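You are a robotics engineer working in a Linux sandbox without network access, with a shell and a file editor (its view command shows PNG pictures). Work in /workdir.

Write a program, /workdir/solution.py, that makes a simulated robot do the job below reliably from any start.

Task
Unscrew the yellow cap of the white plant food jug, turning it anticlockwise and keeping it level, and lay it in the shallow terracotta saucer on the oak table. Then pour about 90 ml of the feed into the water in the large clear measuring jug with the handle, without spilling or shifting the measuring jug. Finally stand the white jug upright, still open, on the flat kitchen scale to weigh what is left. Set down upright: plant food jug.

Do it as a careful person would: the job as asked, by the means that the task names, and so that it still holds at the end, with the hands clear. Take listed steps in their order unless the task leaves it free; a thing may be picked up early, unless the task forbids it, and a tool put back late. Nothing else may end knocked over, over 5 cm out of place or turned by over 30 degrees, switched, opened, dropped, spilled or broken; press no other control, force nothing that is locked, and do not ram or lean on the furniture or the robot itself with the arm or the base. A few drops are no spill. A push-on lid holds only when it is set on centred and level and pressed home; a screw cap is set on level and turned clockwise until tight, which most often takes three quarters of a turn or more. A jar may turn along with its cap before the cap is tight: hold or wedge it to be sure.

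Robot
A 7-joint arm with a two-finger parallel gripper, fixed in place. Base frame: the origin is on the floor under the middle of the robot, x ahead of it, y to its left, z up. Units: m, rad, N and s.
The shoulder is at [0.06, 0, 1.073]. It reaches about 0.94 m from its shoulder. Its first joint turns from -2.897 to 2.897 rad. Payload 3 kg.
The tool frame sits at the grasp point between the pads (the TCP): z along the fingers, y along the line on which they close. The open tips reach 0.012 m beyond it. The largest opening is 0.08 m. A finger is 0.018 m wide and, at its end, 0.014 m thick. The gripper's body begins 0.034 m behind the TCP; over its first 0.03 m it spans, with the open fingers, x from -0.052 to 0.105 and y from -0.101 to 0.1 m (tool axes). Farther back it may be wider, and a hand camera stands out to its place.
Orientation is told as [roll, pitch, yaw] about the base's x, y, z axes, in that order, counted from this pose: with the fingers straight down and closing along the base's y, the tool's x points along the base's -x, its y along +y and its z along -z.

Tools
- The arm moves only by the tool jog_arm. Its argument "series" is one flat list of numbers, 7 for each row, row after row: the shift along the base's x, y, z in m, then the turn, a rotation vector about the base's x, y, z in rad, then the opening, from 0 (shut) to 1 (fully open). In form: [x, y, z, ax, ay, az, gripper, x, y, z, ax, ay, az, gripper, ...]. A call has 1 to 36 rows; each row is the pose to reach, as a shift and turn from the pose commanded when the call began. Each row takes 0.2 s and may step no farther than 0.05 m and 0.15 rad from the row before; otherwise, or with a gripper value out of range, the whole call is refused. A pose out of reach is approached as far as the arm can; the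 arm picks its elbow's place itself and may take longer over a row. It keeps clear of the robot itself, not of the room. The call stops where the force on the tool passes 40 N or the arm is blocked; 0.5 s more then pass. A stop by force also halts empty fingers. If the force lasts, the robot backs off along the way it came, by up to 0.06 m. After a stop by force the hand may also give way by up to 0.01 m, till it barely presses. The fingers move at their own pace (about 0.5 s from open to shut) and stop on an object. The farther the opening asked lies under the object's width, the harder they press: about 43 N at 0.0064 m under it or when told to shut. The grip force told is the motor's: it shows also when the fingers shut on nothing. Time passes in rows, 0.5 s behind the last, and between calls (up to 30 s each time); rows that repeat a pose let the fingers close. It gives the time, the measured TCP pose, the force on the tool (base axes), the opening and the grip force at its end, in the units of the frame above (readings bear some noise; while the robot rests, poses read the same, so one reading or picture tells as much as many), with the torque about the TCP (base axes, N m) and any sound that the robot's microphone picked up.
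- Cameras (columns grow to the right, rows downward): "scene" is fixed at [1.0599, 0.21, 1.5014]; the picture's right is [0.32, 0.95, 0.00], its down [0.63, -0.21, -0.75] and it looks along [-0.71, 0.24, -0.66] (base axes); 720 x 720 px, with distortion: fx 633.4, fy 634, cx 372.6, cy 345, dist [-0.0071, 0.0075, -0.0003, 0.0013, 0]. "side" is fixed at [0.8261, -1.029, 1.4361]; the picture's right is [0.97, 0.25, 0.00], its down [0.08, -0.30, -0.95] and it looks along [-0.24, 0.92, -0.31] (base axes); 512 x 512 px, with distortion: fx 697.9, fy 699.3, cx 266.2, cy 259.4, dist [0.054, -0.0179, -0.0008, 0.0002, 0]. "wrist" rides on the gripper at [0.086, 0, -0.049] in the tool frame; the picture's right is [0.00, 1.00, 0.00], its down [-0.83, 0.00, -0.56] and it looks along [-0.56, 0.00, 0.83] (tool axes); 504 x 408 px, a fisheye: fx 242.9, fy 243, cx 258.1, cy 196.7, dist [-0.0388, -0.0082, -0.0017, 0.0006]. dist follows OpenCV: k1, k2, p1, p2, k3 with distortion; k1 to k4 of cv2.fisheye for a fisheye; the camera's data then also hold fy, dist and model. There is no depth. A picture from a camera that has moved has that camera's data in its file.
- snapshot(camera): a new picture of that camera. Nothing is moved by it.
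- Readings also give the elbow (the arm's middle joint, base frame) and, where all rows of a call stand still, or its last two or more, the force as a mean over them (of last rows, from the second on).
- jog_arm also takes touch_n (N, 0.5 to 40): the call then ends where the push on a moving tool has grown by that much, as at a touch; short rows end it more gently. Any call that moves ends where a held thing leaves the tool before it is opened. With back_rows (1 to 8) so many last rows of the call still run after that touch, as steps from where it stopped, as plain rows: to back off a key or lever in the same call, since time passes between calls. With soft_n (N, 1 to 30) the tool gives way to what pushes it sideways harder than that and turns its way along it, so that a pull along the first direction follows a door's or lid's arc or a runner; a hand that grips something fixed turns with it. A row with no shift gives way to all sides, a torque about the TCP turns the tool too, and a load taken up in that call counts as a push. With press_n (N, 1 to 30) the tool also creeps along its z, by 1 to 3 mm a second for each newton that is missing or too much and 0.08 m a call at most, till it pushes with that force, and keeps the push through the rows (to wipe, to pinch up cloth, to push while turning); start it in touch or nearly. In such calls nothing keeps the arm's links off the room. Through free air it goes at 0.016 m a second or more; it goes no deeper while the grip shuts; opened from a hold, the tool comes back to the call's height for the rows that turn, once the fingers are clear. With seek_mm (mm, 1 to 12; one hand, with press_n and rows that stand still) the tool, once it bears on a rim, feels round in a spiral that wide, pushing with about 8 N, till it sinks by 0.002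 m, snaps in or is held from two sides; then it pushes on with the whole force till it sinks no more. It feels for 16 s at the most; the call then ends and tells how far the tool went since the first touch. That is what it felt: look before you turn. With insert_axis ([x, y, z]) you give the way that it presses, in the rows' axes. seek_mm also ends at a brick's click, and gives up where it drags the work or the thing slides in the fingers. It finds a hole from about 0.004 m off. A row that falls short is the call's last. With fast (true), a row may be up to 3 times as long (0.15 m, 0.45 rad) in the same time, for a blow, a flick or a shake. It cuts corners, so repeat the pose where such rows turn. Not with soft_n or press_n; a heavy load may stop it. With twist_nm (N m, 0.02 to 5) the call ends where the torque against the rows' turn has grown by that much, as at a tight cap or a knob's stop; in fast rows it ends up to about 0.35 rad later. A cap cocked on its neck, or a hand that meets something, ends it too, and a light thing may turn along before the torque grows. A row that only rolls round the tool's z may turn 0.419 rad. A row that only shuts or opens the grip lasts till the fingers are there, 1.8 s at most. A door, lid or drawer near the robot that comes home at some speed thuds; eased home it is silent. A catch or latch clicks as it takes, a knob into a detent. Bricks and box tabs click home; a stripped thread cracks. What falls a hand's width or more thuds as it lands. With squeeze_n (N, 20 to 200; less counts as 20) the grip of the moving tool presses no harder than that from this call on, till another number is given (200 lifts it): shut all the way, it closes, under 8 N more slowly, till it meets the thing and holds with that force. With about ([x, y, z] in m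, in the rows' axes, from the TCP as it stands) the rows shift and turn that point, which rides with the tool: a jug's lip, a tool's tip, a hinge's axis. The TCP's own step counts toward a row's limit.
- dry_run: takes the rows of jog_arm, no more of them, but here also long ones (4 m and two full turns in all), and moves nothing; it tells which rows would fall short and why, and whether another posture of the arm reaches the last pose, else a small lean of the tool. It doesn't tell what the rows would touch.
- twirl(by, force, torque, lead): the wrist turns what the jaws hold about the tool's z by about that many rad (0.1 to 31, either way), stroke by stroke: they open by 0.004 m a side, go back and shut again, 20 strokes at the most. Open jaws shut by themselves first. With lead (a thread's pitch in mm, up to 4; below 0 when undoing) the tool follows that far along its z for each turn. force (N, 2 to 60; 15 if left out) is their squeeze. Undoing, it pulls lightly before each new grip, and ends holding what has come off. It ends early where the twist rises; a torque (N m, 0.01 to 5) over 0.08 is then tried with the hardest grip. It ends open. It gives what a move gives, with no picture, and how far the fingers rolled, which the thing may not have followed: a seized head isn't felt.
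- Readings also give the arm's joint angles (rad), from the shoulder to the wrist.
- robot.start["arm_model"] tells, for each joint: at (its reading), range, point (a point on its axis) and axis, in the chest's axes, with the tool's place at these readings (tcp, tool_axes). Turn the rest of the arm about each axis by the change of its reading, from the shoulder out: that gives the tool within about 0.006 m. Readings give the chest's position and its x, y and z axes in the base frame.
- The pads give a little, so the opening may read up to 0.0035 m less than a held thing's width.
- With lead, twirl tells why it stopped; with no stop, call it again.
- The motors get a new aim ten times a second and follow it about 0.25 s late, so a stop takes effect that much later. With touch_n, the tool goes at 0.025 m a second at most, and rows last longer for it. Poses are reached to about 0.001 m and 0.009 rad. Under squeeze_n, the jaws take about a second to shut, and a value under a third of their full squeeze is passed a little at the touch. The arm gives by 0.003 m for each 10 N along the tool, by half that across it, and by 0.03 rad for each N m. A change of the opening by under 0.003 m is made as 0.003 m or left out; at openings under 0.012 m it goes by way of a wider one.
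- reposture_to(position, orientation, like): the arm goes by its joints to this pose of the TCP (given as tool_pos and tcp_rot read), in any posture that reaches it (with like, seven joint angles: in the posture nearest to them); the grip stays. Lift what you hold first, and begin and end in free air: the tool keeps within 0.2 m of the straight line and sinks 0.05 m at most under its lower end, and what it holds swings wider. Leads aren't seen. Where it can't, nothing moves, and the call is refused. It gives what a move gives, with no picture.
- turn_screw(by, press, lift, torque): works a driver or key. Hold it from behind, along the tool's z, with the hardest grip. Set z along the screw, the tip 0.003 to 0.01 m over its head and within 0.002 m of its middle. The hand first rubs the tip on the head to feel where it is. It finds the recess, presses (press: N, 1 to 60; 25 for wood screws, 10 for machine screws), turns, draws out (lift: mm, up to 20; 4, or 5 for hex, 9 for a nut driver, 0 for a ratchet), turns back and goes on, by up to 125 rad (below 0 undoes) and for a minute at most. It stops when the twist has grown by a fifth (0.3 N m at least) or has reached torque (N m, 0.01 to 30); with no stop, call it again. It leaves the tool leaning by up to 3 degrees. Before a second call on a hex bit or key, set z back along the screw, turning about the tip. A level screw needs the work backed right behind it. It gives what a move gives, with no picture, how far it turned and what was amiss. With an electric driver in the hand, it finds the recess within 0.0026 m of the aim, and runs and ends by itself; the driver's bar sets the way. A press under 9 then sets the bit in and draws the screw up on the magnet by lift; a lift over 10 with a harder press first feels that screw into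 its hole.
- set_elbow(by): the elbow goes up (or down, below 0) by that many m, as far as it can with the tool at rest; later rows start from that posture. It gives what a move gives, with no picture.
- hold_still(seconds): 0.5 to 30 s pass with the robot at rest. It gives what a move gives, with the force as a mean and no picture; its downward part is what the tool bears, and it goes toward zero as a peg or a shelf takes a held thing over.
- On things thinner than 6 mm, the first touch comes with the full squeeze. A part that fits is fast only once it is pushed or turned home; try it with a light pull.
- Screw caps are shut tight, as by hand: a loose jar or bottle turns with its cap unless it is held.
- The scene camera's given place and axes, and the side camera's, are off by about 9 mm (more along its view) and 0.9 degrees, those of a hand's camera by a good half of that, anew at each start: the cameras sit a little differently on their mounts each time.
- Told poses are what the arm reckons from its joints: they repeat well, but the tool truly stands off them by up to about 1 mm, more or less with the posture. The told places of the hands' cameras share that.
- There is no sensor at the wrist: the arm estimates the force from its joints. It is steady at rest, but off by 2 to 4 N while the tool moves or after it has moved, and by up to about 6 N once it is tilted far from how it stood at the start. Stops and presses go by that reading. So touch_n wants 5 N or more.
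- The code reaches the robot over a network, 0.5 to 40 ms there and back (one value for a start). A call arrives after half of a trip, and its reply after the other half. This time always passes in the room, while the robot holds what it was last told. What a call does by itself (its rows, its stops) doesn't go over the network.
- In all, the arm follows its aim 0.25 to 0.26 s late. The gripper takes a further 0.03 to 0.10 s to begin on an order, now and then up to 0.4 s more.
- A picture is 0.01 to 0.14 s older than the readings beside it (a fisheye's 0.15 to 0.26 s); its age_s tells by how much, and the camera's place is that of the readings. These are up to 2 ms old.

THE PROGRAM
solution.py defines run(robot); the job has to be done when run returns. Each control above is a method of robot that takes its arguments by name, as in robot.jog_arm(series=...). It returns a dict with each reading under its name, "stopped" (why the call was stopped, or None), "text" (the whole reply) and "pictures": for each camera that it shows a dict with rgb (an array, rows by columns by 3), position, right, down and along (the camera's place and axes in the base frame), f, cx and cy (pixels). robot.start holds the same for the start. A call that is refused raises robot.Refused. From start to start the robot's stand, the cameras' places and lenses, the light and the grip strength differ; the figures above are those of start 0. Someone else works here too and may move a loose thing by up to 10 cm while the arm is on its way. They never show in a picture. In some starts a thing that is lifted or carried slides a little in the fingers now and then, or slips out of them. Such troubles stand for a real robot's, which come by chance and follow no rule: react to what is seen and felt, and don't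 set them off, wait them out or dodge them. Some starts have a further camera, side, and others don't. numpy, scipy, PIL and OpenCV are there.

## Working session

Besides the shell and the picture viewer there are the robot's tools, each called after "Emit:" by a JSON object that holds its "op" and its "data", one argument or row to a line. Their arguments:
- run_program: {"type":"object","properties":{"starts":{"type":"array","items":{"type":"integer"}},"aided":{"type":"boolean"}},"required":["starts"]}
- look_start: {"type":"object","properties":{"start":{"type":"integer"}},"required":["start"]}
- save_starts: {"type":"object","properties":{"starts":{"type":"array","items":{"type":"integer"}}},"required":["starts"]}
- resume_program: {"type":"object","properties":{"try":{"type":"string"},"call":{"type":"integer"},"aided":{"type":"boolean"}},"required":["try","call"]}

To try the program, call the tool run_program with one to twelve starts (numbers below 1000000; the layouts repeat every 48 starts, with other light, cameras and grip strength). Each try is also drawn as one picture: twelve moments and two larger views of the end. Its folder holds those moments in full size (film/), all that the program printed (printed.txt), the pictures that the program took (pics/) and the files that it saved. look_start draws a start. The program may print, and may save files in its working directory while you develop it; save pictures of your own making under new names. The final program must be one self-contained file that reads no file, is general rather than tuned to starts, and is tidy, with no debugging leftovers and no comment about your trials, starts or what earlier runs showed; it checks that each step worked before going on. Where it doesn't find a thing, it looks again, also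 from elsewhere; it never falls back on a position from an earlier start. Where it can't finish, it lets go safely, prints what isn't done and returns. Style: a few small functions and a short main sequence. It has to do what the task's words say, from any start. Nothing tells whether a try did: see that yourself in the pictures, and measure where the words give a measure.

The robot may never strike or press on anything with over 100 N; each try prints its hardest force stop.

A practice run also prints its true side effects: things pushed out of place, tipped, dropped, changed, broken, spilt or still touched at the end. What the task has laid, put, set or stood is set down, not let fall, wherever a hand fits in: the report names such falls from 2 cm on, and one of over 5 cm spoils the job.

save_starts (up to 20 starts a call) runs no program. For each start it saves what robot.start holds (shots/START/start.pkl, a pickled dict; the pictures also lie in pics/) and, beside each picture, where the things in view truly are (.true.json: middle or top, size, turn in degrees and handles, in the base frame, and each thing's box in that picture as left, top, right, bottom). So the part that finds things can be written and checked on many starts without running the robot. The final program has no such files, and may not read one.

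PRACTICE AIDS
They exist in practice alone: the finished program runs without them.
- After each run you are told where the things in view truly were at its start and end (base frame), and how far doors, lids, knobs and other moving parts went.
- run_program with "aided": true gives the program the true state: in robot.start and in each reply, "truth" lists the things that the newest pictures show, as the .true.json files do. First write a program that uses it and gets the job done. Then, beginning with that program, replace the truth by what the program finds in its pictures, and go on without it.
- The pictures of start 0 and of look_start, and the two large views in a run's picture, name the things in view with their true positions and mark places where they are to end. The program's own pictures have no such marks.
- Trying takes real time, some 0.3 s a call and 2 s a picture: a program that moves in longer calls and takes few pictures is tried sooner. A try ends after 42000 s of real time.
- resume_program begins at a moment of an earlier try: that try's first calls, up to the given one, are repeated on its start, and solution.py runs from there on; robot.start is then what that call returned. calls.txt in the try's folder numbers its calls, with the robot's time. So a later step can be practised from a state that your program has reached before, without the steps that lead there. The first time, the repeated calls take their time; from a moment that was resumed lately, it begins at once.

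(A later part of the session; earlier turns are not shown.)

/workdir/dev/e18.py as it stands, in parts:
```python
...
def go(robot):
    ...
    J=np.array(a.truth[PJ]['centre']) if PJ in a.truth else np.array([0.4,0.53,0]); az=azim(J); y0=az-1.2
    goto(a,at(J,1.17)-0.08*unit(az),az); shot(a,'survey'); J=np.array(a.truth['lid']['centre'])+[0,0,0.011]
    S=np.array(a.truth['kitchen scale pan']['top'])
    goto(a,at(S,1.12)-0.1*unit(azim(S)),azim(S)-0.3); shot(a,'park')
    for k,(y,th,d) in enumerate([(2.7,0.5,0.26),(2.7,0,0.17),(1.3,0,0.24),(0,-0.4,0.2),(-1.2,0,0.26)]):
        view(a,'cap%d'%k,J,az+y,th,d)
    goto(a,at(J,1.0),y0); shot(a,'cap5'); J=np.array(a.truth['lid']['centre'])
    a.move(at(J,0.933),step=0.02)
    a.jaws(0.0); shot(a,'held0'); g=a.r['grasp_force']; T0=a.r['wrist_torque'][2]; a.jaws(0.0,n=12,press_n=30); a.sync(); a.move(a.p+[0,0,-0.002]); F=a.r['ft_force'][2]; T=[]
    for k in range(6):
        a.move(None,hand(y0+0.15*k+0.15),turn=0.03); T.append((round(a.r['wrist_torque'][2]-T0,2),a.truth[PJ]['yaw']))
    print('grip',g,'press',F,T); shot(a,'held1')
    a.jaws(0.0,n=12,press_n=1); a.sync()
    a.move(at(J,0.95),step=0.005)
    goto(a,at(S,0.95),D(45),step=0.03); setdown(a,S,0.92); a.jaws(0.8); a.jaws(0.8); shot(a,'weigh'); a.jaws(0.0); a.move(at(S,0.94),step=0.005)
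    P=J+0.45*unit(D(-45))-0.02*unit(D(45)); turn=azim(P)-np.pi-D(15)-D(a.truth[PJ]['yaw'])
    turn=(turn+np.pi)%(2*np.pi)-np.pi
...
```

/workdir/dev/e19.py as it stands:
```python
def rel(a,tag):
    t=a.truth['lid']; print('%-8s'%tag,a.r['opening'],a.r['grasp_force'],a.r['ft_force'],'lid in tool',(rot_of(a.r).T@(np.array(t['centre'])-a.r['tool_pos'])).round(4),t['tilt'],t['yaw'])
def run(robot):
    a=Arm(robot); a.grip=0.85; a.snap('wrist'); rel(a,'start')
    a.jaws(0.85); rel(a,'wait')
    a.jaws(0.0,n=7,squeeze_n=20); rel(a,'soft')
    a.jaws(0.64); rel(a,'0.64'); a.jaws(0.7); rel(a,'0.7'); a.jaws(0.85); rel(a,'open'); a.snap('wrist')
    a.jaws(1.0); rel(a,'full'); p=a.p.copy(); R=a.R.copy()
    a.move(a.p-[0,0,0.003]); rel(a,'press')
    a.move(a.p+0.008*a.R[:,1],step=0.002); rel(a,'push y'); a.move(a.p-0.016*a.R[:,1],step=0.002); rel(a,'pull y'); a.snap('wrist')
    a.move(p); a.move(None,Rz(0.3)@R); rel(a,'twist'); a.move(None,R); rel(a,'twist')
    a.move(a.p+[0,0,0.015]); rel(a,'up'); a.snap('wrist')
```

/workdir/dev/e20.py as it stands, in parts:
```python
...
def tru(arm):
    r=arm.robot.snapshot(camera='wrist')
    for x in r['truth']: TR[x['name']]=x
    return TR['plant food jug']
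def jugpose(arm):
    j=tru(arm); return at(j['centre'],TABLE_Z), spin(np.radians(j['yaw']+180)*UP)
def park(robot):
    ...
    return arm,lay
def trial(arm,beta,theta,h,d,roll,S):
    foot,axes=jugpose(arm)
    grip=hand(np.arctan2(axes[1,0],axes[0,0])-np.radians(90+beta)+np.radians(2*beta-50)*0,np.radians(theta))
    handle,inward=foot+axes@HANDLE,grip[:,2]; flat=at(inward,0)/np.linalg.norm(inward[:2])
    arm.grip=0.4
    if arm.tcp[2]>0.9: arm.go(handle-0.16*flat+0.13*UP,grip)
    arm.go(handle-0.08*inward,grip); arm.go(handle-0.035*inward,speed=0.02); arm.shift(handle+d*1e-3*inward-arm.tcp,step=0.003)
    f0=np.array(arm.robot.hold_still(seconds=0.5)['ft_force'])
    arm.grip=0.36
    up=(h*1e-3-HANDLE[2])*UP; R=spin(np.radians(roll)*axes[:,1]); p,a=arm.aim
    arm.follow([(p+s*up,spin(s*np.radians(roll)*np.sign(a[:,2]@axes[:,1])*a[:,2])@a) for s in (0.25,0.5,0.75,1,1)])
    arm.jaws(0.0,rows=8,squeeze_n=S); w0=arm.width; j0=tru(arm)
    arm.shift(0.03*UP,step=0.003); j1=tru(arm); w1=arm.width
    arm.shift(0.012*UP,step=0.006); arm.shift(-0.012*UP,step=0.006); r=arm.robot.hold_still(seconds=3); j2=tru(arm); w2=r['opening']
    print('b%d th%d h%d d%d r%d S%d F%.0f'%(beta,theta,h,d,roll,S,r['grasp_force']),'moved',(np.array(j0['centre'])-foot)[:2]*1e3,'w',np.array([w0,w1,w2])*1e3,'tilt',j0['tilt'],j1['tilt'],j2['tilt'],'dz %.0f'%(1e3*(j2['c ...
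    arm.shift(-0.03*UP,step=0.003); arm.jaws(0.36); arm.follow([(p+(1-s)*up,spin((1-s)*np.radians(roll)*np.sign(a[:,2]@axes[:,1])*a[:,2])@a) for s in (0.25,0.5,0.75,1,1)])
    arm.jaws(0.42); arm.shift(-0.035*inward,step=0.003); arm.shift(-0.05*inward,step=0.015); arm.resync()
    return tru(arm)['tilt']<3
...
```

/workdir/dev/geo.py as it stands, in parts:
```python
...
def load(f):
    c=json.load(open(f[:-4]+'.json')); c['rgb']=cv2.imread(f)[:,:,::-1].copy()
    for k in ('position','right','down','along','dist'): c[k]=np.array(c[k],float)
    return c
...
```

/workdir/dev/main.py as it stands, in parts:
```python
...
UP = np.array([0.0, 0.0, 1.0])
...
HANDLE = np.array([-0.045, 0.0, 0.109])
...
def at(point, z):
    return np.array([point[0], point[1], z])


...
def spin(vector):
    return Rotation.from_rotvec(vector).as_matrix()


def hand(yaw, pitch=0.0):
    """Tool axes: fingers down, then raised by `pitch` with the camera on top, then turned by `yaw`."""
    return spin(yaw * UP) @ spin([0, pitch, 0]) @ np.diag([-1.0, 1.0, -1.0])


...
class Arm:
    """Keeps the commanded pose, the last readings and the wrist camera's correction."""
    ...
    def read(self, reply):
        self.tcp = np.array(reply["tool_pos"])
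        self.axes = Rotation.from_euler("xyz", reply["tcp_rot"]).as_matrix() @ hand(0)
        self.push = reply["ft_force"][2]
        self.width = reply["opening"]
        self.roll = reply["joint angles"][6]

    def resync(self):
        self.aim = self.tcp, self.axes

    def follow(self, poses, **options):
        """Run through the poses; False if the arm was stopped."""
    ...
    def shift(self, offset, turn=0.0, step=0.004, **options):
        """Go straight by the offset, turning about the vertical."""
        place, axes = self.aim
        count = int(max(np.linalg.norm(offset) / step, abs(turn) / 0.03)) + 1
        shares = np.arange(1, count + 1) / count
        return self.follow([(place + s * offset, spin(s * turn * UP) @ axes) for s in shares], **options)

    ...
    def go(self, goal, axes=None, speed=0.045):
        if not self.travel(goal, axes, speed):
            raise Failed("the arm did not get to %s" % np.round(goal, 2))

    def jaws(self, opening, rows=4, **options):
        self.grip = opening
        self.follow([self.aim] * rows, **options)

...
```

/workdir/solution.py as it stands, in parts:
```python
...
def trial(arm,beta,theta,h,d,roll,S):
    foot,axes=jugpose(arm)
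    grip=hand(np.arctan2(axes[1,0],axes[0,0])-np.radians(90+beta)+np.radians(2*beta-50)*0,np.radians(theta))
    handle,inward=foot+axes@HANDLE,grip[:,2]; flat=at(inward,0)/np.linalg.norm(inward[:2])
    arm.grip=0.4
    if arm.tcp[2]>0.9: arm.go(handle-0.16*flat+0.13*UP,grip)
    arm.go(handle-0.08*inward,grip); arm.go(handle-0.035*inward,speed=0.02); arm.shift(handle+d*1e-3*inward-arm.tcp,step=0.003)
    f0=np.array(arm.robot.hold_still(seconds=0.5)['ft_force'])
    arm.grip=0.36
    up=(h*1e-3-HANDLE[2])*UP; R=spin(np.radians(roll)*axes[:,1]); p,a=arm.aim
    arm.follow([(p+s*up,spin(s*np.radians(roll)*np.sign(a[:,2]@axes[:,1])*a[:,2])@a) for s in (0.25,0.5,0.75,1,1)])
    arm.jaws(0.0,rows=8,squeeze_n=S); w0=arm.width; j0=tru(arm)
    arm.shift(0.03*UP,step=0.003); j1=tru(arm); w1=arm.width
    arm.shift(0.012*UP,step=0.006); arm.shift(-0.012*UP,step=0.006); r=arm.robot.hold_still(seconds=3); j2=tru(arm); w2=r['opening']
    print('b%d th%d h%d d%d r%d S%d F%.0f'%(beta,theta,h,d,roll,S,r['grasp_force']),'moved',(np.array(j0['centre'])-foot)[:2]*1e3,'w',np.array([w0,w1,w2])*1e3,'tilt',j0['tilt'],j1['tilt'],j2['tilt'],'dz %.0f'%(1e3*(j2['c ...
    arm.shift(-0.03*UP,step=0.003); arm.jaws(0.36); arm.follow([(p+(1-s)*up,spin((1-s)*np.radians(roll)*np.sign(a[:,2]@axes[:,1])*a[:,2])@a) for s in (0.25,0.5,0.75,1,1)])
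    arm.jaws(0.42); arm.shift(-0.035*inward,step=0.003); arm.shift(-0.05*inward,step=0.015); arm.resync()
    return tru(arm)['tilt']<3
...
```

View /workdir/view/m.png

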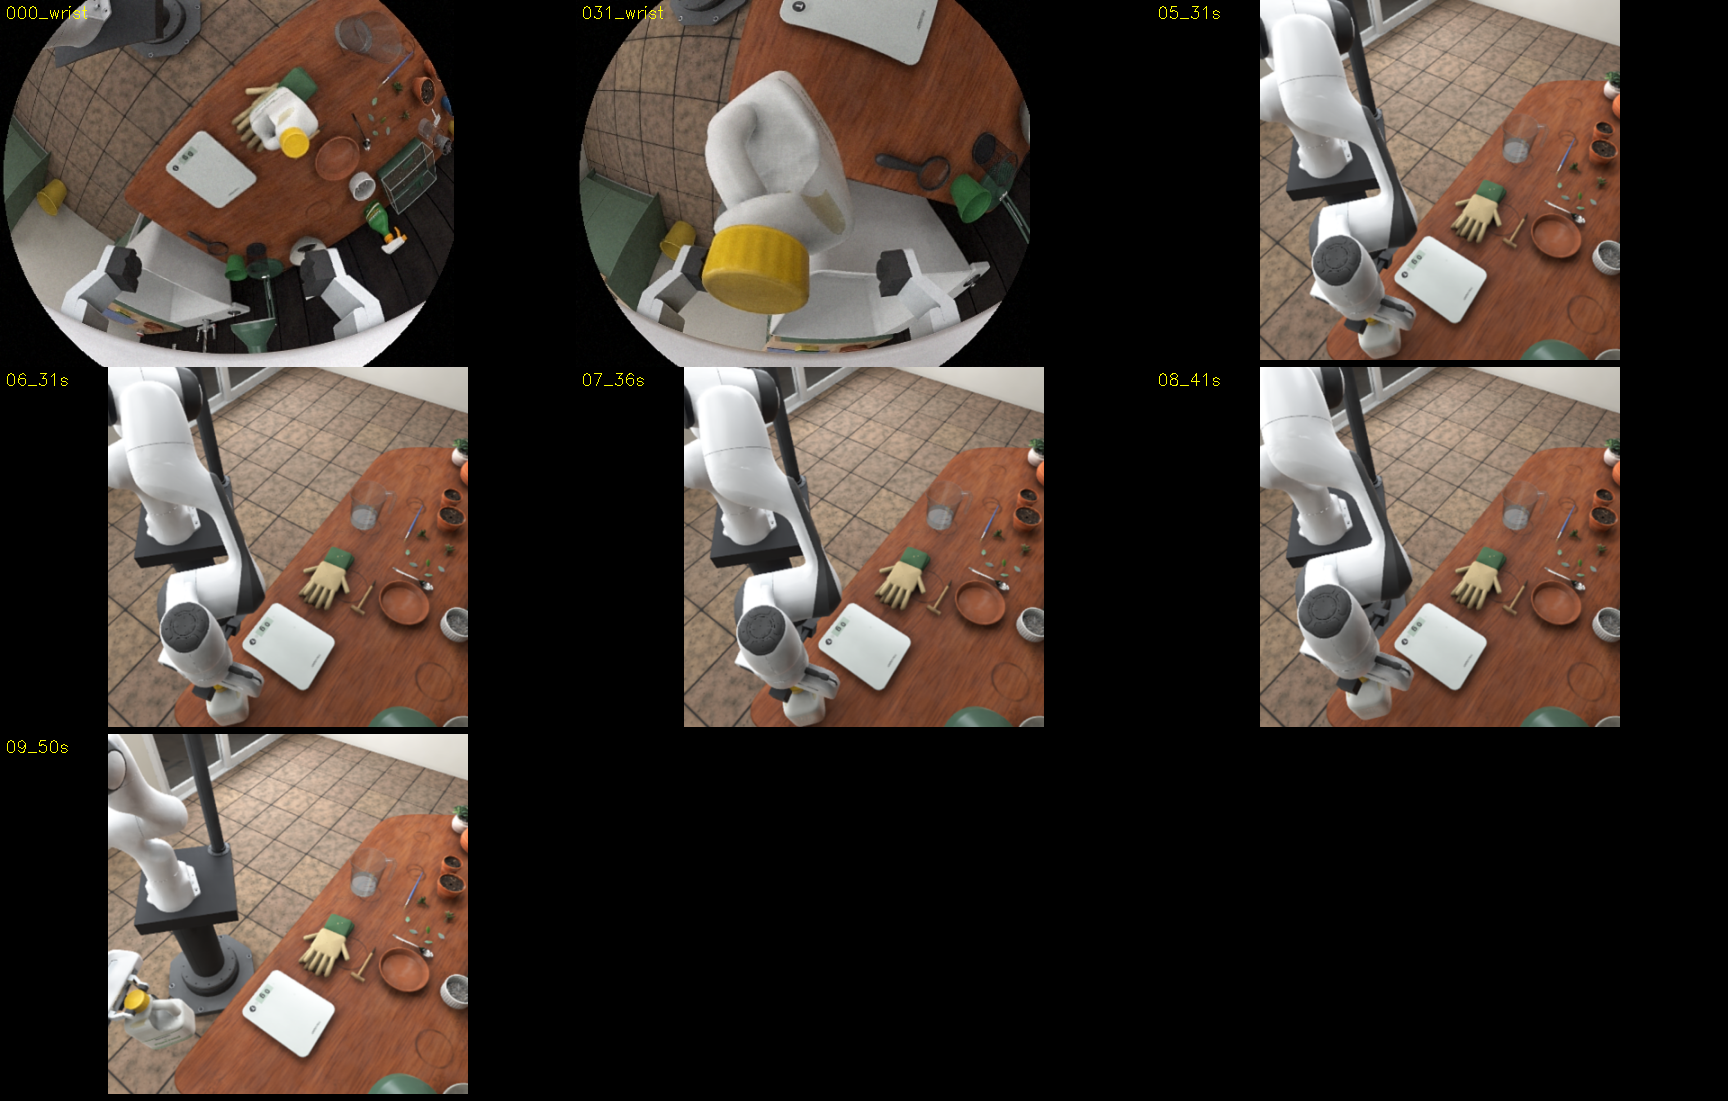

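```bash
cd /workdir; cat > dev/e21.py <<'E'

np.set_printoptions(precision=4, suppress=True, linewidth=200)
def run(robot):
    arm=Arm(robot); arm.grip=0.0
    def rep(tag):
        r=robot.hold_still(seconds=0.5); t={x['name']:x for x in robot.snapshot(camera='wrist')['truth']}
        print(tag,'t%.1f'%r['t'],np.array(r['tool_pos']),np.round(r['ft_force'],1),np.round(r['wrist_torque'],2),'w',r['opening'],'F',r['grasp_force'],'lid-tcp',(np.array(t['lid']['centre'])-r['tool_pos'])@arm.axes*1e3,t['lid']['tilt'])
    arm.aim=(arm.tcp-0.003*UP,arm.axes)
    rep('start')
    for g in (0.58,0.62,0.66,0.72):
        arm.jaws(g,rows=2); rep('open %.2f'%g)
    for k in range(3):
        arm.shift(0.003*UP); rep('up')
    for k in range(7):
        arm.shift(-0.003*UP); rep('down')
    for k in range(6):
        arm.shift(0.003*UP); rep('up')
E
cat dev/main.py dev/e21.py > solution.py
```

```text
(no output)
```

Emit:
{"op": "resume_program", "data": {
  "try": "024_start4",
  "call": 21,
  "aided": true
}}

```text
start 4: the program ran to its end; ended at 79 s after 62 calls; force stops 0; side effects: plant food/cap is still touched; picture: runs/025_start4/film.png
truly, at the start (base frame, m): plant food jug middle [0.353, 0.495, 0.845], turned -45.0 degrees; measuring jug middle [0.128, 0.708, 0.792], turned 85.0 degrees; kitchen scale pan top [0.557, 0.345, 0.738], turned -45.0 degrees; lid middle [0.353, 0.496, 0.931], turned -45.0 degrees
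truly, at the end (base frame, m): plant food jug middle [0.655, 0.158, 0.813], turned -178.0 degrees; measuring jug middle [0.128, 0.708, 0.792], turned 85.0 degrees; kitchen scale pan top [0.557, 0.345, 0.738], turned -45.0 degrees; lid middle [0.655, 0.158, 0.899], turned -178.0 degrees; kitchen scale tare button middle [0.522, 0.233, 0.739], slid to -0.0 (shut 0.0, open 0.002); kitchen scale middle [0.544, 0.333, 0.729], turned -45.0 degrees; magnifying glass middle [0.87, 0.297, 0.729], turned 47.0 degrees; plastic plant pot middle [0.986, 0.407, 0.762], turned -45.0 degrees; wire mesh tool pot middle [0.912, 0.488, 0.769], turned -45.0 degrees
truly, parts that move: kitchen scale tare button slides from 0 (shut) to 2 (open) mm: -0 at the start, -0 to -0 on the way, -0 at the end
.05] w 0.0468 F 44.6 lid-tcp [-1.0466 -0.2266  1.9958] 0
open 0.58 t39.7 [0.6569 0.1629 0.9023] [  0.3   0.2 -16.1] [-0.03 -0.09  0.07] w 0.0468 F 18.5 lid-tcp [-1.4096 -0.2486  2.2937] 0
open 0.62 t41.6 [0.6575 0.1629 0.902 ] [2.5 0.1 0.3] [ 0.05 -0.16  0.07] w 0.0468 F 0.1 lid-tcp [-0.8875 -0.5466  2.9956] 0
open 0.66 t48.4 [0.6574 0.1629 0.902 ] [ 3.3 -0.1  0.7] [ 0.02 -0.11  0.04] w 0.0471 F 0.0 lid-tcp [-0.975  -0.4983  2.9952] 0
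open 0.72 t50.8 [0.6564 0.1638 0.9018] [1.8 2.6 1.3] [-0.06  0.02  0.03] w 0.0579 F 0.0 lid-tcp [-1.5831 -5.7469  2.812 ] 0
up t52.5 [0.6564 0.1639 0.9017] [0.  1.5 5.6] [-0.12  0.08  0.03] w 0.0579 F 0.1 lid-tcp [-1.6306 -5.8349  2.712 ] 0
up t54.3 [0.6564 0.1639 0.9018] [ 1.2  0.9 -0.9] [ 0.   -0.02  0.02] w 0.0579 F 0.0 lid-tcp [-1.6429 -5.8313  2.8119] 0
up t56.0 [0.6563 0.1638 0.9021] [ 1.8  1.6 -9.9] [ 0.16 -0.12  0.  ] w 0.0579 F 0.1 lid-tcp [-1.6773 -5.7066  2.0883] 0
down t57.8 [0.6564 0.1638 0.9019] [ 0.5  2.2 -1.8] [ 0.02 -0.02  0.  ] w 0.0579 F 0.1 lid-tcp [-1.5953 -5.7578  2.8831] 0
down t59.5 [0.6564 0.1638 0.9018] [-1.3  1.2  4.5] [-0.08  0.06  0.  ] w 0.0582 F 0.2 lid-tcp [-1.5946 -5.7493  2.8004] 0
down t61.3 [0.6565 0.1639 0.9017] [-3.4  0.7 10.6] [-0.17  0.16  0.  ] w 0.0582 F 1.2 lid-tcp [-1.5606 -5.8757  2.7186] 0
down t63.0 [0.6565 0.1638 0.9016] [-4.8  2.  16.3] [-0.29  0.24 -0.03] w 0.0582 F 0.5 lid-tcp [-1.5063 -5.7834  2.633 ] 0
down t64.9 [0.6566 0.1638 0.9015] [-6.7  1.7 22.7] [-0.35  0.43 -0.04] w 0.0582 F 1.8 lid-tcp [-1.4117 -5.826   2.5525] 0
down t66.6 [0.6568 0.1639 0.9014] [-9.6 -0.3 28.7] [-0.48  0.51 -0.05] w 0.0588 F 2.5 lid-tcp [-1.2972 -6.0013  2.4722] 0
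down t68.4 [0.6569 0.1638 0.9013] [-10.8   1.3  34.5] [-0.61  0.6  -0.09] w 0.0585 F 3.0 lid-tcp [-1.1612 -5.959   2.3837] 0
up t70.1 [0.6571 0.1638 0.9014] [-10.   -0.1  29.2] [-0.5   0.51 -0.11] w 0.0588 F 3.3 lid-tcp [-0.9926 -6.0539  2.485 ] 0
up t71.9 [0.6571 0.1637 0.9015] [-8.   0.1 23.3] [-0.37  0.41 -0.12] w 0.0585 F 2.0 lid-tcp [-0.9548 -5.972   2.5639] 0
up t73.6 [0.6571 0.1637 0.9016] [-5.8  0.4 17.1] [-0.24  0.32 -0.12] w 0.0585 F 1.1 lid-tcp [-0.955  -5.9762  2.652 ] 0
up t75.4 [0.6571 0.1636 0.9017] [-3.7  0.8 11.2] [-0.12  0.23 -0.11] w 0.0582 F 0.1 lid-tcp [-0.9037 -5.899   2.7286] 0
up t77.1 [0.6571 0.1636 0.9018] [-1.5  1.   5.2] [-0.01  0.13 -0.09] w 0.0582 F 0.3 lid-tcp [-0.9094 -5.9041  2.815 ] 0
up t78.9 [0.657  0.1636 0.9019] [ 0.9  0.7 -0.9] [ 0.09  0.05 -0.09] w 0.0579 F 0.1 lid-tcp [-0.994  -5.8647  2.896 ] 0
```

```bash
cd /workdir; head -3 runs/025_start4/printed.txt; grep -n "squeeze\|twirl" dev/e17.py dev/e18.py dev/e19.py | cut -c1-200; python3 - <<'E'
import pickle,glob,numpy as np
for f in sorted(glob.glob('runs/023_*/log.pkl')):
    L=pickle.load(open(f,'rb')); print(f)
    for i,e in enumerate(L):
        if 'jaws' in e['stack'] and ('release_cap' in e['stack'] or 'let_cap_go' in e['stack']):
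            print('  ',e['n'],e['stack'][-4:-2],'dur %.1f'%(e['r']['t']-L[i-1]['r']['t']),'before',[x['r']['ft_force'][2] for x in L[i-5:i] if x['call']=='jog_arm'],L[i-1]['r']['opening'],L[i-1]['r']['grasp_force'],'after',e['r']['ft_force'],L[i+1]['r']['ft_force'])
E
```

```text
start t36.9 [0.6572 0.1627 0.902 ] [-2.1 -1.4 -1.3] [ 0.   -0.02  0.05] w 0.0468 F 44.6 lid-tcp [-1.0466 -0.2266  1.9958] 0
open 0.58 t39.7 [0.6569 0.1629 0.9023] [  0.3   0.2 -16.1] [-0.03 -0.09  0.07] w 0.0468 F 18.5 lid-tcp [-1.4096 -0.2486  2.2937] 0
open 0.62 t41.6 [0.6575 0.1629 0.902 ] [2.5 0.1 0.3] [ 0.05 -0.16  0.07] w 0.0468 F 0.1 lid-tcp [-0.8875 -0.5466  2.9956] 0
dev/e17.py:31:    r=a.note(robot.twirl(by=-8,lead=-3,force=20)); print(r['stopped'],r['fingers rolled']); a.sync(); a.grip=0.0
dev/e18.py:44:    r=a.note(robot.twirl(by=-8,lead=-3,force=20)); a.sync(); a.grip=0.0
dev/e19.py:6:    a.jaws(0.0,n=7,squeeze_n=20); rel(a,'soft')
runs/023_start0/log.pkl
   52 ['carry_by_cap', 'let_cap_go'] dur 3.1 before [-16.9, -18.1, -13.7, -8.1, -4.2] 0.0474 42.1 after [1.3, -1.2, -0.6] [1.4, -0.4, -3.7]
   89 ['lay_cap_in_saucer', 'release_cap'] dur 1.9 before [-0.2, 0.4, 1.6, 5.1, 7.9] 0.0472 25.2 after [-1.9, 0.9, -0.3] [-0.2, 0.9, -1.8]
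   106 ['lay_cap_in_saucer', 'release_cap'] dur 1.3 before [0.7, 1.6, 3.5, 4.2, 7.6] 0.0678 0.0 after [-3.1, 1.5, 7.3] [-2.8, 0.7, 10.3]
runs/023_start1/log.pkl
   52 ['carry_by_cap', 'let_cap_go'] dur 2.8 before [-18.6, -17.2, -13.8, -8.6, -4.9] 0.0474 36.6 after [1.1, -0.1, -0.7] [1.2, -0.4, -0.3]
   56 ['unscrew_cap', 'let_cap_go'] dur 1.5 before [-4.9, -0.7, -0.3, -0.3] 0.0799 0.2 after [-0.4, -0.5, -0.3] [0.5, -0.3, -1.4]
   106 ['lay_cap_in_saucer', 'release_cap'] dur 2.0 before [0.6, 0.7, 1.3, 4.6, 7.4] 0.0474 22.3 after [0.3, -0.9, 1.6] [0.4, -1.9, 0.2]
runs/023_start2/log.pkl
   52 ['carry_by_cap', 'let_cap_go'] dur 2.7 before [-18.5, -17.5, -11.3, -5.7, -1.7] 0.0467 46.2 after [3.5, -1.2, -6.5] [-0.6, 0.2, 0.7]
   56 ['unscrew_cap', 'let_cap_go'] dur 1.3 before [-1.7, -6.5, 0.7, 0.3] 0.0797 0.2 after [1.1, -0.1, 0.4] [-0.1, 0.1, -1.1]
   107 ['lay_cap_in_saucer', 'release_cap'] dur 2.4 before [0.5, 0.4, 0.0, 3.3, 6.3] 0.0477 24.2 after [2.1, 0.5, 0.1] [1.9, 0.6, -0.8]
runs/023_start3/log.pkl
   52 ['carry_by_cap', 'let_cap_go'] dur 2.8 before [-19.1, -17.2, -12.3, -6.5, -1.3] 0.0469 39.5 after [2.2, -2.3, -7.9] [-0.3, -0.4, -1.4]
   56 ['unscrew_cap', 'let_cap_go'] dur 1.4 before [-1.3, -7.9, -1.4, -1.6] 0.08 0.1 after [-0.5, -0.1, -1.8] [-0.9, 0.2, -2.3]
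   107 ['lay_cap_in_saucer', 'release_cap'] dur 1.9 before [-1.6, -0.5, 0.4, 2.4, 6.3] 0.0467 25.6 after [2.6, -1.7, -0.7] [0.5, -0.1, -1.0]
runs/023_start4/log.pkl
   52 ['carry_by_cap', 'let_cap_go'] dur 2.4 before [-17.1, -16.8, -11.1, -7.0, -2.1] 0.0468 42.5 after [0.7, -0.9, -5.0] [0.4, 0.4, -1.2]
   56 ['unscrew_cap', 'let_cap_go'] dur 1.4 before [-2.1, -5.0, -1.2, 0.7] 0.0798 0.0 after [0.7, -0.1, 0.7] [0.1, 0.0, 0.5]
   107 ['lay_cap_in_saucer', 'release_cap'] dur 1.7 before [1.5, 1.4, 1.4, 3.0, 6.8] 0.0474 27.3 after [1.2, -1.4, 1.3] [1.7, -0.6, -0.9]
runs/023_start5/log.pkl
   47 ['carry_by_cap', 'let_cap_go'] dur 2.8 before [-18.6, -18.4, -10.2, -4.5, 1.6] 0.0474 48.7 after [1.5, -0.9, -1.4] [2.6, -0.5, -2.3]
   49 ['loosen_and_park', 'let_cap_go'] dur 1.3 before [-10.2, -4.5, 1.6, -1.4, -2.3] 0.08 0.1 after [2.7, -0.5, -2.3] [0.9, 0.5, -0.9]
   85 ['carry_by_cap', 'let_cap_go'] dur 2.8 before [-19.5, -18.6, -13.1, -7.0, 0.0] 0.0474 49.1 after [0.8, -0.8, -0.8] [0.4, 1.3, -1.4]
   87 ['loosen_and_park', 'let_cap_go'] dur 1.3 before [-13.1, -7.0, 0.0, -0.8, -1.4] 0.08 0.1 after [0.5, 1.6, -1.5] [1.1, 0.1, -2.1]
   125 ['carry_by_cap', 'let_cap_go'] dur 3.6 before [-20.2, -19.1, -18.8, -12.5, -5.3] 0.0474 48.9 after [3.5, -1.2, -2.3] [1.1, -2.1, -2.4]
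   161 ['lay_cap_in_saucer', 'release_cap'] dur 2.0 before [-2.7, -3.7, -2.1, 2.3, 5.1] 0.0474 24.6 after [0.9, -1.1, -1.4] [0.1, -1.8, -2.8]
```

```bash
cd /workdir; cat > dev/e21.py <<'E'

np.set_printoptions(precision=1, suppress=True, linewidth=200)
def run(robot):
    arm=Arm(robot); arm.grip=0.0
    def rep(tag):
        r=robot.hold_still(seconds=0.5); t={x['name']:x for x in robot.snapshot(camera='wrist')['truth']}
        d=(np.array(t['lid']['centre'])-r['tool_pos'])@arm.axes*1e3
        print(tag,'t%.0f'%r['t'],np.round(r['ft_force'],0),np.round(r['wrist_torque'],1),'w',r['opening'],'F',r['grasp_force'],d,t['lid']['tilt'],t['lid']['yaw'])
        return abs(d[1]+(r['opening']-0.047)*500)>2.5 and r['opening']>0.055
    arm.aim=(arm.tcp-0.001*UP,arm.axes)
    arm.jaws(0.75); 
    if rep('open'): return
    arm.jaws(0.0,rows=6,squeeze_n=200); rep('shut'); arm.jaws(0.75)
    if rep('reopen'): return
    arm.jaws(0.75,rows=8,press_n=25); arm.resync(); rep('press')
    arm.jaws(0.95); 
    if rep('wide'): return
    arm.jaws(0.75)
    p,a=arm.aim; c=p-0.03*a[:,1]
    for name,ax,ang in (('x+',0,0.05),('x-',0,-0.05),('y+',1,0.06),('y-',1,-0.06),('z+',2,0.2),('z-',2,-0.2)):
        arm.follow([(c+spin(s*ang*a[:,ax])@(p-c),spin(s*ang*a[:,ax])@a) for s in (0.2,0.4,0.6,0.8,1,1)]); rep(name)
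        arm.follow([(c+spin(s*ang*a[:,ax])@(p-c),spin(s*ang*a[:,ax])@a) for s in (0.8,0.6,0.4,0.2,0,0)]); arm.jaws(0.85)
        if rep(' back'): return
        arm.jaws(0.75)
E
cat dev/main.py dev/e21.py > solution.py
```

```text
(no output)
```

Emit:
{"op": "resume_program", "data": {
  "try": "024_start4",
  "call": 21,
  "aided": true
}}

```text
start 4: the program ran to its end; ended at 108 s after 64 calls; force stops 0; side effects: plant food/cap is still touched; picture: runs/026_start4/film.png
truly, at the start (base frame, m): plant food jug middle [0.353, 0.495, 0.845], turned -45.0 degrees; measuring jug middle [0.128, 0.708, 0.792], turned 85.0 degrees; kitchen scale pan top [0.557, 0.345, 0.738], turned -45.0 degrees; lid middle [0.353, 0.496, 0.931], turned -45.0 degrees
truly, at the end (base frame, m): plant food jug middle [0.656, 0.155, 0.813], turned -177.0 degrees; measuring jug middle [0.128, 0.708, 0.792], turned 85.0 degrees; kitchen scale pan top [0.557, 0.345, 0.738], turned -45.0 degrees; lid middle [0.656, 0.155, 0.899], turned -177.0 degrees; kitchen scale tare button middle [0.522, 0.233, 0.739], slid to -0.0 (shut 0.0, open 0.002); kitchen scale middle [0.544, 0.333, 0.729], turned -45.0 degrees; magnifying glass middle [0.87, 0.297, 0.729], turned 47.0 degrees; plastic plant pot middle [0.986, 0.407, 0.762], turned -45.0 degrees; wire mesh tool pot middle [0.912, 0.488, 0.769], turned -45.0 degrees
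truly, parts that move: kitchen scale tare button slides from 0 (shut) to 2 (open) mm: -0 at the start, -0 to -0 on the way, -0 at the end
open t40 [ 2.  2. -2.] [-0.   0.   0.1] w 0.0597 F 0.2 [-1.9 -6.5  2. ] 0 -178.0
shut t43 [ 1. -2.  1.] [-0.   0.   0.1] w 0.0471 F 45.2 [-0.9 -0.2  2. ] 0 -178.0
reopen t45 [ 3.  2. -1.] [0.  0.  0.1] w 0.0597 F 0.2 [-1.1 -6.5  2. ] 0 -178.0
press t48 [-7.  1. 25.] [-0.5  0.5  0. ] w 0.0603 F 2.2 [-0.9 -6.9  2.6] 0 -178.0
wide t52 [ 1.  3. -0.] [ 0.  -0.1  0.1] w 0.0759 F 0.1 [ -1.5 -14.2   1.4] 0 -178.0
x+ t56 [-5. -1. 26.] [-0.5  0.4 -0. ] w 0.0606 F 2.8 [-0.8 -6.5  1.2] 0 -178.0
 back t61 [1. 2. 1.] [ 0.1 -0.1 -0. ] w 0.0678 F 0.1 [ -1.1 -10.3   2.5] 0 -178.0
x- t65 [-5. -1. 26.] [-0.9  0.6  0. ] w 0.06 F 1.7 [-1.4 -6.4  3.3] 0 -178.0
 back t70 [1. 3. 0.] [ 0.1 -0.1  0. ] w 0.0675 F 0.0 [-1.1 -9.9  2.4] 0 -178.0
y+ t74 [-7. -1. 25.] [-0.7  0.1 -0.1] w 0.0612 F 3.3 [-1.4 -6.9  2.6] 0 -178.0
 back t80 [1. 3. 1.] [ 0. -0. -0.] w 0.0672 F 0.2 [-1.4 -9.9  2.4] 0 -178.0
y- t84 [-4. -3. 25.] [-0.3  1.  -0.2] w 0.0609 F 3.0 [-1.1 -6.4  2.4] 0 -178.0
 back t89 [1. 2. 1.] [ 0.1 -0.1 -0. ] w 0.0681 F 0.1 [ -1.1 -10.7   2.7] 0 -178.0
z+ t93 [-2.  3. 26.] [-0.5  0.5  0.4] w 0.06 F 0.0 [-0.8 -5.9  2.4] 0 171.0
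 back t98 [1. 2. 0.] [ 0.2  0.1 -0.2] w 0.0678 F 0.0 [ -0.9 -10.5   2.4] 0 -178.0
z- t102 [ 3.  1. 24.] [-0.5  0.6 -0.2] w 0.0597 F 0.1 [-1.4 -6.5  2.5] 0 -167.0
 back t106 [-1.  3.  2.] [ 0.  0. -0.] w 0.0675 F 0.1 [ -0.9 -10.2   2.5] 0 -177.0
```

```bash
cd /workdir; python3 - <<'E'
s=open('dev/e20.py').read()
s=s[:s.index('def trial')]+'''
def trial(arm,beta,theta,h,d):
    foot,axes=jugpose(arm)
    grip=hand(np.arctan2(axes[1,0],axes[0,0])-np.radians(90+beta),np.radians(theta))
    handle,inward=foot+axes@HANDLE,grip[:,2]; flat=at(inward,0)/np.linalg.norm(inward[:2])
    arm.grip=0.4
    if arm.tcp[2]>0.9: arm.go(handle-0.16*flat+0.13*UP,grip)
    arm.go(handle-0.08*inward,grip); arm.go(handle-0.035*inward,speed=0.02); arm.shift(handle+d*1e-3*inward-arm.tcp,step=0.003)
    arm.grip=0.36; arm.shift((h*1e-3-HANDLE[2])*UP,step=0.002)
    arm.jaws(0.0,rows=8,squeeze_n=200); j0=tru(arm); rel0=(np.array(j0['centre'])-arm.tcp)
    print('b%d th%d h%d d%d'%(beta,theta,h,d),'moved',(np.array(j0['centre'])-foot)[:2]*1e3,end=' ')
    last=None
    for k,step in enumerate([0.008*UP]*12+[0.01*inward]*5+[-0.01*inward]*5+[-0.008*UP]*12):
        r=arm.robot.jog_arm(series=[*step,0,0,0,0]); arm.read(r); j=[x for x in r['truth'] if x['name']=='plant food jug'][0]
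        now=(j['tilt'],round(r['opening']*1e3))
        if k==0: print('F',r['grasp_force'])
        if last is None or abs(now[0]-last[0])>1 or abs(now[1]-last[1])>1 or r['stopped']:
            print('  ',k,'t%.1f'%r['t'],now,r['grasp_force'],(np.array(j['centre'])-arm.tcp-rel0)@axes*1e3,j['yaw']-j0['yaw'],np.round(r['ft_force']),r['stopped'] or ''); last=now
        if k>22 and arm.push>-4: break
    arm.resync(); arm.jaws(0.42); arm.shift((foot[2]+HANDLE[2]-arm.tcp[2])*UP-0.003*inward); arm.shift(-0.035*inward,step=0.003); arm.shift(-0.05*inward,step=0.015); arm.resync()
    return tru(arm)['tilt']<3
def run(robot):
    arm,lay=park(robot)
    if arm.push<-9: print('clings'); return
    for t in [(10,89,111,-5),(10,89,111,-5)]:
        if not trial(arm,*t): print('tilted'); return
'''
open('dev/e22.py','w').write(s)
E
cat dev/main.py dev/e22.py > solution.py; cat runs/021_start1/printed.txt runs/021_start5023/printed.txt runs/021_start77778/printed.txt runs/021_start137/printed.txt | cut -c1-200
```

```text
grip 37.8 press 32.4 [(-0.55, -39.0), (-0.75, -34.0), (-0.5, -31.0), (-0.5, -29.0), (-0.26, -29.0), (-0.17, -29.0)]
SHORT [0.628  0.345  0.9155] [0.6292, 0.3467, 0.9363] [0.464, 0.497, 0.096, 1.733, -0.063, 0.902, -0.202]
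grip 40.0 press 35.3 [(-0.81, -43.0), (-0.65, -42.0), (-0.32, -41.0), (-0.17, -40.0), (-0.29, -40.0), (-0.09, -40.0)]
STOPPED stopped in row 5: the held thing left the tool; the commanded pose is now the measured one
the jaws are shut, and hold nothing
grip 40.1 press 32.8 [(-0.4, -39.0), (-0.46, -36.0), (-0.42, -34.0), (-0.21, -33.0), (-0.16, -32.0), (-0.16, -32.0)]
STOPPED stopped in row 1: the held thing left the tool; the commanded pose is now the measured one
SHORT [0.7631 0.1987 0.8975] [0.7678, 0.1957, 0.9139] [0.279, 0.745, -0.01, 1.374, 0.002, 1.018, -0.499]
grip 41.9 press 32.4 [(-0.74, -39.0), (-0.53, -35.0), (-0.42, -32.0), (-0.32, -31.0), (-0.14, -31.0), (-0.24, -30.0)]
STOPPED stopped in row 9: the held thing left the tool; the commanded pose is now the measured one
cap down 0.744
```

Emit:
{"op": "run_program", "data": {
  "starts": [1,137,5023,77778,7,10,11,6],
  "aided": true
}}

```text
start 1: the program crashed; ended at 61 s after 48 calls; force stops 0; side effects: none; picture: runs/027_start1/film.png
truly, at the start (base frame, m): plant food jug middle [0.424, 0.495, 0.845], turned -45.0 degrees; measuring jug middle [0.199, 0.708, 0.792], turned 85.0 degrees; kitchen scale pan top [0.628, 0.345, 0.738], turned -45.0 degrees; lid middle [0.424, 0.496, 0.931], turned -45.0 degrees; right work glove middle [0.442, 0.511, 0.744], turned -38.0 degrees; left work glove middle [0.407, 0.484, 0.728], turned -45.0 degrees; kitchen scale middle [0.615, 0.332, 0.729], turned -45.0 degrees; wooden dibber middle [0.506, 0.602, 0.726], turned -45.0 degrees; kitchen scale tare button middle [0.593, 0.233, 0.739], slid to -0.0 (shut 0.0, open 0.002)
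truly, at the end (base frame, m): plant food jug middle [0.412, 0.494, 0.845], turned -46.0 degrees; measuring jug middle [0.199, 0.708, 0.792], turned 85.0 degrees; kitchen scale pan top [0.628, 0.345, 0.738], turned -45.0 degrees; kitchen scale middle [0.615, 0.332, 0.729], turned -45.0 degrees; kitchen scale tare button middle [0.593, 0.233, 0.739], slid to -0.0 (shut 0.0, open 0.002); magnifying glass middle [0.94, 0.297, 0.729], turned 47.0 degrees; lid middle [0.412, 0.494, 0.931], turned -46.0 degrees; wire mesh tool pot middle [0.983, 0.488, 0.769], turned -45.0 degrees; wooden dibber middle [0.506, 0.602, 0.726], turned -45.0 degrees; right work glove middle [0.442, 0.511, 0.744], turned -38.0 degrees; left work glove middle [0.407, 0.484, 0.728], turned -45.0 degrees
truly, parts that move: kitchen scale tare button slides from 0 (shut) to 2 (open) mm: -0 at the start, -0 to -0 on the way, -0 at the end
Traceback (most recent call last):
  File "solution.py", line 781, in run
    if not trial(arm,*t): print('tilted'); return
           ~~~~~^^^^^^^^
  File "solution.py", line 762, in trial
    if arm.tcp[2]>0.9: arm.go(handle-0.16*flat+0.13*UP,grip)
                       ~~~~~~^^^^^^^^^^^^^^^^^^^^^^^^^^^^^^^
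  File "solution.py", line 372, in go
    raise Failed("the arm did not get to %s" % np.round(goal, 2))
<run_path>.Failed: the arm did not get to [0.6 0.6 1. ]

start 137: the program ran to its end; ended at 124 s after 98 calls; force stops 0; side effects: plant food tipped; plant food was dropped, not set down; picture: runs/027_start137/film.png
truly, at the start (base frame, m): plant food jug middle [0.389, 0.531, 0.845], turned -45.0 degrees; measuring jug middle [0.164, 0.743, 0.792], turned 85.0 degrees; kitchen scale pan top [0.593, 0.38, 0.738], turned -45.0 degrees; lid middle [0.389, 0.531, 0.931], turned -45.0 degrees
truly, at the end (base frame, m): plant food jug middle [0.73, 0.513, 0.761], turned 46.0 degrees; measuring jug middle [0.164, 0.743, 0.792], turned 85.0 degrees; kitchen scale pan top [0.592, 0.378, 0.738], turned -43.0 degrees; kitchen scale tare button middle [0.561, 0.265, 0.739], slid to -0.0 (shut 0.0, open 0.002); kitchen scale middle [0.58, 0.365, 0.729], turned -43.0 degrees; lid middle [0.792, 0.454, 0.761], turned 46.0 degrees; magnifying glass middle [0.905, 0.332, 0.729], turned 47.0 degrees
truly, parts that move: kitchen scale tare button slides from 0 (shut) to 2 (open) mm: -0 at the start, -0 to -0 on the way, -0 at the end
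b10 th89 h111 d-5 moved [0. 8.] F 41.6
   0 t59.1 (2, 23) 41.6 [-1.2  0.9 -1.4] 0.0 [  0.  -2. -17.] 
   1 t60.4 (0, 0) 32.5 [ -8.7   5.1 -17.5] 347.0 [-0. -2.  0.] stopped in row 1: the held thing left the tool; the commanded pose is now the measured one
   2 t60.9 (0, 0) 32.7 [ -8.7   5.3 -24.9] 347.0 [-2. -2.  1.] stopped in row 1: the held thing left the tool; the commanded pose is now the measured one
   16 t70.8 (3, 0) 33.0 [-16.4 -36.8 -96.7] 347.0 [-2. -6.  6.] 
   17 t71.5 (1, 0) 33.0 [-14.5 -31.8 -95.5] 347.0 [-3. -6.  5.] 
b10 th89 h111 d-5 moved [-1.  6.] F 41.8
   0 t95.9 (2, 24) 41.8 [-0.8 -0.1 -0.4] 0.0 [  0.  -2. -17.] 
   2 t98.2 (0, 24) 42.0 [ 0.4 -0.6  0. ] 0.0 [ -1.  -1. -17.] 
   14 t106.7 (4, 23) 42.4 [ 0.7  2.  -0.8] -359.0 [ -0.  -3. -17.] 
   15 t107.2 (93, 0) 32.1 [   2.5  135.5 -131.9] -50.0 [ 0. -3.  2.] stopped in row 1: the held thing left the tool; the commanded pose is now the measured one
   16 t108.7 (90, 0) 32.2 [  17.   244.9 -148.9] -133.0 [-0. -3. -0.] 
tilted

start 5023: the program ran to its end; ended at 98 s after 83 calls; force stops 0; side effects: glove right tipped; plant food tipped; glove right was pushed out of place; picture: runs/027_start5023/film.png
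truly, at the start (base frame, m): plant food jug middle [0.354, 0.566, 0.845], turned -45.0 degrees; measuring jug middle [0.129, 0.778, 0.792], turned 85.0 degrees; kitchen scale pan top [0.557, 0.416, 0.738], turned -45.0 degrees
truly, at the end (base frame, m): plant food jug middle [0.421, 0.644, 0.762], turned -153.0 degrees; measuring jug middle [0.129, 0.778, 0.792], turned 85.0 degrees; kitchen scale pan top [0.557, 0.415, 0.738], turned -45.0 degrees; kitchen scale tare button middle [0.523, 0.303, 0.739], slid to -0.0 (shut 0.0, open 0.002); kitchen scale middle [0.545, 0.403, 0.729], turned -45.0 degrees; left work glove middle [0.297, 0.577, 0.729], turned -35.0 degrees; wooden dibber middle [0.463, 0.694, 0.726], turned -46.0 degrees; right work glove middle [0.56, 0.705, 0.751], turned 133.0 degrees; lid middle [0.382, 0.721, 0.753], turned -153.0 degrees; plant saucer middle [0.488, 0.771, 0.734], turned -45.0 degrees
truly, parts that move: kitchen scale tare button slides from 0 (shut) to 2 (open) mm: -0 at the start, -0 to -0 on the way, -0 at the end
b10 th89 h111 d-5 moved [ -6. 149.] F 31.1
   0 t70.9 (96, 0) 31.1 [-0.2 -0.1 -7.8] 0.0 [-1.  3.  3.] 
tilted

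start 77778: the program ran to its end; ended at 138 s after 118 calls; force stops 0; side effects: none; picture: runs/027_start77778/film.png
truly, at the start (base frame, m): plant food jug middle [0.459, 0.531, 0.845], turned -45.0 degrees; measuring jug middle [0.234, 0.743, 0.792], turned 85.0 degrees; kitchen scale pan top [0.663, 0.381, 0.738], turned -45.0 degrees; lid middle [0.459, 0.531, 0.931], turned -45.0 degrees; right work glove middle [0.477, 0.546, 0.744], turned -38.0 degrees; left work glove middle [0.443, 0.52, 0.728], turned -45.0 degrees
truly, at the end (base frame, m): plant food jug middle [0.763, 0.205, 0.813], turned -169.0 degrees; measuring jug middle [0.234, 0.743, 0.792], turned 85.0 degrees; kitchen scale pan top [0.663, 0.381, 0.738], turned -45.0 degrees; lid middle [0.763, 0.205, 0.899], turned -169.0 degrees; kitchen scale tare button middle [0.629, 0.268, 0.739], slid to -0.0 (shut 0.0, open 0.002); kitchen scale middle [0.65, 0.368, 0.729], turned -45.0 degrees; magnifying glass middle [0.976, 0.333, 0.729], turned 47.0 degrees
truly, parts that move: kitchen scale tare button slides from 0 (shut) to 2 (open) mm: -0 at the start, -0 to -0 on the way, -0 at the end
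b10 th89 h111 d-5 moved [-1.  3.] F 40.4
   0 t61.4 (1, 24) 40.4 [-0.8  0.  -0.7] 0.0 [  0.  -0. -17.] 
b10 th89 h111 d-5 moved [-2.  2.] F 40.1
   0 t104.5 (2, 24) 40.1 [-1.3 -0.1 -1.4] 0.0 [ -1.  -0. -18.] 
   3 t107.6 (0, 24) 39.9 [-0.2  0.1  0.1] 0.0 [ -0.   1. -18.]

start 7: the program ran to its end; ended at 139 s after 117 calls; force stops 0; side effects: none; picture: runs/027_start7/film.png
truly, at the start (base frame, m): plant food jug middle [0.424, 0.495, 0.845], turned -45.0 degrees; measuring jug middle [0.199, 0.708, 0.792], turned 85.0 degrees; kitchen scale pan top [0.628, 0.345, 0.738], turned -45.0 degrees; lid middle [0.424, 0.496, 0.931], turned -45.0 degrees
truly, at the end (base frame, m): plant food jug middle [0.733, 0.176, 0.813], turned -172.0 degrees; measuring jug middle [0.199, 0.708, 0.792], turned 85.0 degrees; kitchen scale pan top [0.628, 0.345, 0.738], turned -45.0 degrees; lid middle [0.733, 0.176, 0.899], turned -172.0 degrees; kitchen scale tare button middle [0.593, 0.233, 0.739], slid to -0.0 (shut 0.0, open 0.002); kitchen scale middle [0.615, 0.332, 0.729], turned -45.0 degrees; magnifying glass middle [0.94, 0.297, 0.729], turned 47.0 degrees
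truly, parts that move: kitchen scale tare button slides from 0 (shut) to 2 (open) mm: -0 at the start, -0 to -0 on the way, -0 at the end
b10 th89 h111 d-5 moved [-1.  6.] F 40.8
   0 t61.3 (2, 24) 40.8 [-0.7  0.2 -0.3] 0.0 [ -0.   4. -16.] 
   2 t63.9 (0, 24) 41.2 [-0.3 -0.7  0.1] 0.0 [  0.   3. -18.] 
b10 th89 h111 d-5 moved [-1.  5.] F 41.1
   0 t106.0 (1, 24) 41.1 [-0.6 -0.1 -0.7] 0.0 [ -1.   2. -18.]

start 10: the program crashed; ended at 61 s after 48 calls; force stops 0; side effects: none; picture: runs/027_start10/film.png
truly, at the start (base frame, m): plant food jug middle [0.354, 0.495, 0.845], turned -45.0 degrees; measuring jug middle [0.129, 0.708, 0.792], turned 85.0 degrees; kitchen scale pan top [0.557, 0.345, 0.738], turned -45.0 degrees; lid middle [0.354, 0.496, 0.931], turned -45.0 degrees; right work glove middle [0.371, 0.511, 0.744], turned -38.0 degrees; left work glove middle [0.337, 0.484, 0.728], turned -45.0 degrees; wooden dibber middle [0.436, 0.602, 0.726], turned -45.0 degrees
truly, at the end (base frame, m): plant food jug middle [0.355, 0.494, 0.845], turned -45.0 degrees; measuring jug middle [0.129, 0.708, 0.792], turned 85.0 degrees; kitchen scale pan top [0.557, 0.345, 0.738], turned -45.0 degrees; kitchen scale middle [0.544, 0.332, 0.729], turned -45.0 degrees; kitchen scale tare button middle [0.523, 0.233, 0.739], slid to -0.0 (shut 0.0, open 0.002); lid middle [0.355, 0.494, 0.931], turned -45.0 degrees; magnifying glass middle [0.87, 0.297, 0.729], turned 47.0 degrees; wooden dibber middle [0.436, 0.602, 0.726], turned -45.0 degrees; right work glove middle [0.371, 0.511, 0.744], turned -38.0 degrees; left work glove middle [0.337, 0.484, 0.728], turned -45.0 degrees; plant saucer middle [0.488, 0.7, 0.734], turned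 -45.0 degrees
truly, parts that move: kitchen scale tare button slides from 0 (shut) to 2 (open) mm: -0 at the start, -0 to -0 on the way, -0 at the end
Traceback (most recent call last):
  File "solution.py", line 781, in run
    if not trial(arm,*t): print('tilted'); return
           ~~~~~^^^^^^^^
  File "solution.py", line 762, in trial
    if arm.tcp[2]>0.9: arm.go(handle-0.16*flat+0.13*UP,grip)
                       ~~~~~~^^^^^^^^^^^^^^^^^^^^^^^^^^^^^^^
  File "solution.py", line 372, in go
    raise Failed("the arm did not get to %s" % np.round(goal, 2))
<run_path>.Failed: the arm did not get to [0.5 0.6 1. ]

start 11: the program ran to its end; ended at 44 s after 24 calls; force stops 0; side effects: plant food/cap is still touched; picture: runs/027_start11/film.png
truly, at the start (base frame, m): plant food jug middle [0.389, 0.531, 0.845], turned -45.0 degrees; measuring jug middle [0.164, 0.743, 0.792], turned 85.0 degrees; kitchen scale pan top [0.592, 0.381, 0.738], turned -45.0 degrees; lid middle [0.389, 0.531, 0.931], turned -45.0 degrees
truly, at the end (base frame, m): plant food jug middle [0.685, 0.183, 0.921], turned -175.0 degrees; measuring jug middle [0.164, 0.743, 0.792], turned 85.0 degrees; kitchen scale pan top [0.592, 0.381, 0.738], turned -45.0 degrees; lid middle [0.685, 0.184, 1.007], turned -175.0 degrees; kitchen scale tare button middle [0.558, 0.268, 0.739], slid to -0.0 (shut 0.0, open 0.002); kitchen scale middle [0.58, 0.368, 0.729], turned -45.0 degrees; magnifying glass middle [0.905, 0.333, 0.729], turned 47.0 degrees
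truly, parts that move: kitchen scale tare button slides from 0 (shut) to 2 (open) mm: -0 at the start, -0 to -0 on the way, -0 at the end
clings

start 6: the program ran to its end; ended at 138 s after 118 calls; force stops 0; side effects: none; picture: runs/027_start6/film.png
truly, at the start (base frame, m): plant food jug middle [0.46, 0.531, 0.845], turned -45.0 degrees; measuring jug middle [0.235, 0.743, 0.792], turned 85.0 degrees; kitchen scale pan top [0.663, 0.38, 0.738], turned -45.0 degrees; lid middle [0.46, 0.531, 0.931], turned -45.0 degrees; right work glove middle [0.477, 0.546, 0.744], turned -38.0 degrees; left work glove middle [0.443, 0.52, 0.728], turned -45.0 degrees
truly, at the end (base frame, m): plant food jug middle [0.766, 0.211, 0.813], turned -169.0 degrees; measuring jug middle [0.235, 0.743, 0.792], turned 85.0 degrees; kitchen scale pan top [0.663, 0.38, 0.738], turned -45.0 degrees; lid middle [0.766, 0.211, 0.899], turned -169.0 degrees; kitchen scale tare button middle [0.629, 0.268, 0.739], slid to -0.0 (shut 0.0, open 0.002); kitchen scale middle [0.651, 0.368, 0.729], turned -45.0 degrees; magnifying glass middle [0.976, 0.332, 0.729], turned 47.0 degrees
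truly, parts that move: kitchen scale tare button slides from 0 (shut) to 2 (open) mm: -0 at the start, -0 to -0 on the way, -0 at the end
b10 th89 h111 d-5 moved [0. 6.] F 46.2
   0 t62.0 (1, 24) 46.2 [-0.2 -0.9 -1.1] 0.0 [ -0.  -3. -16.] 
b10 th89 h111 d-5 moved [0. 6.] F 45.9
   0 t105.3 (1, 24) 45.9 [-1.4 -0.3 -0.3] 0.0 [ -1.  -1. -19.]
```

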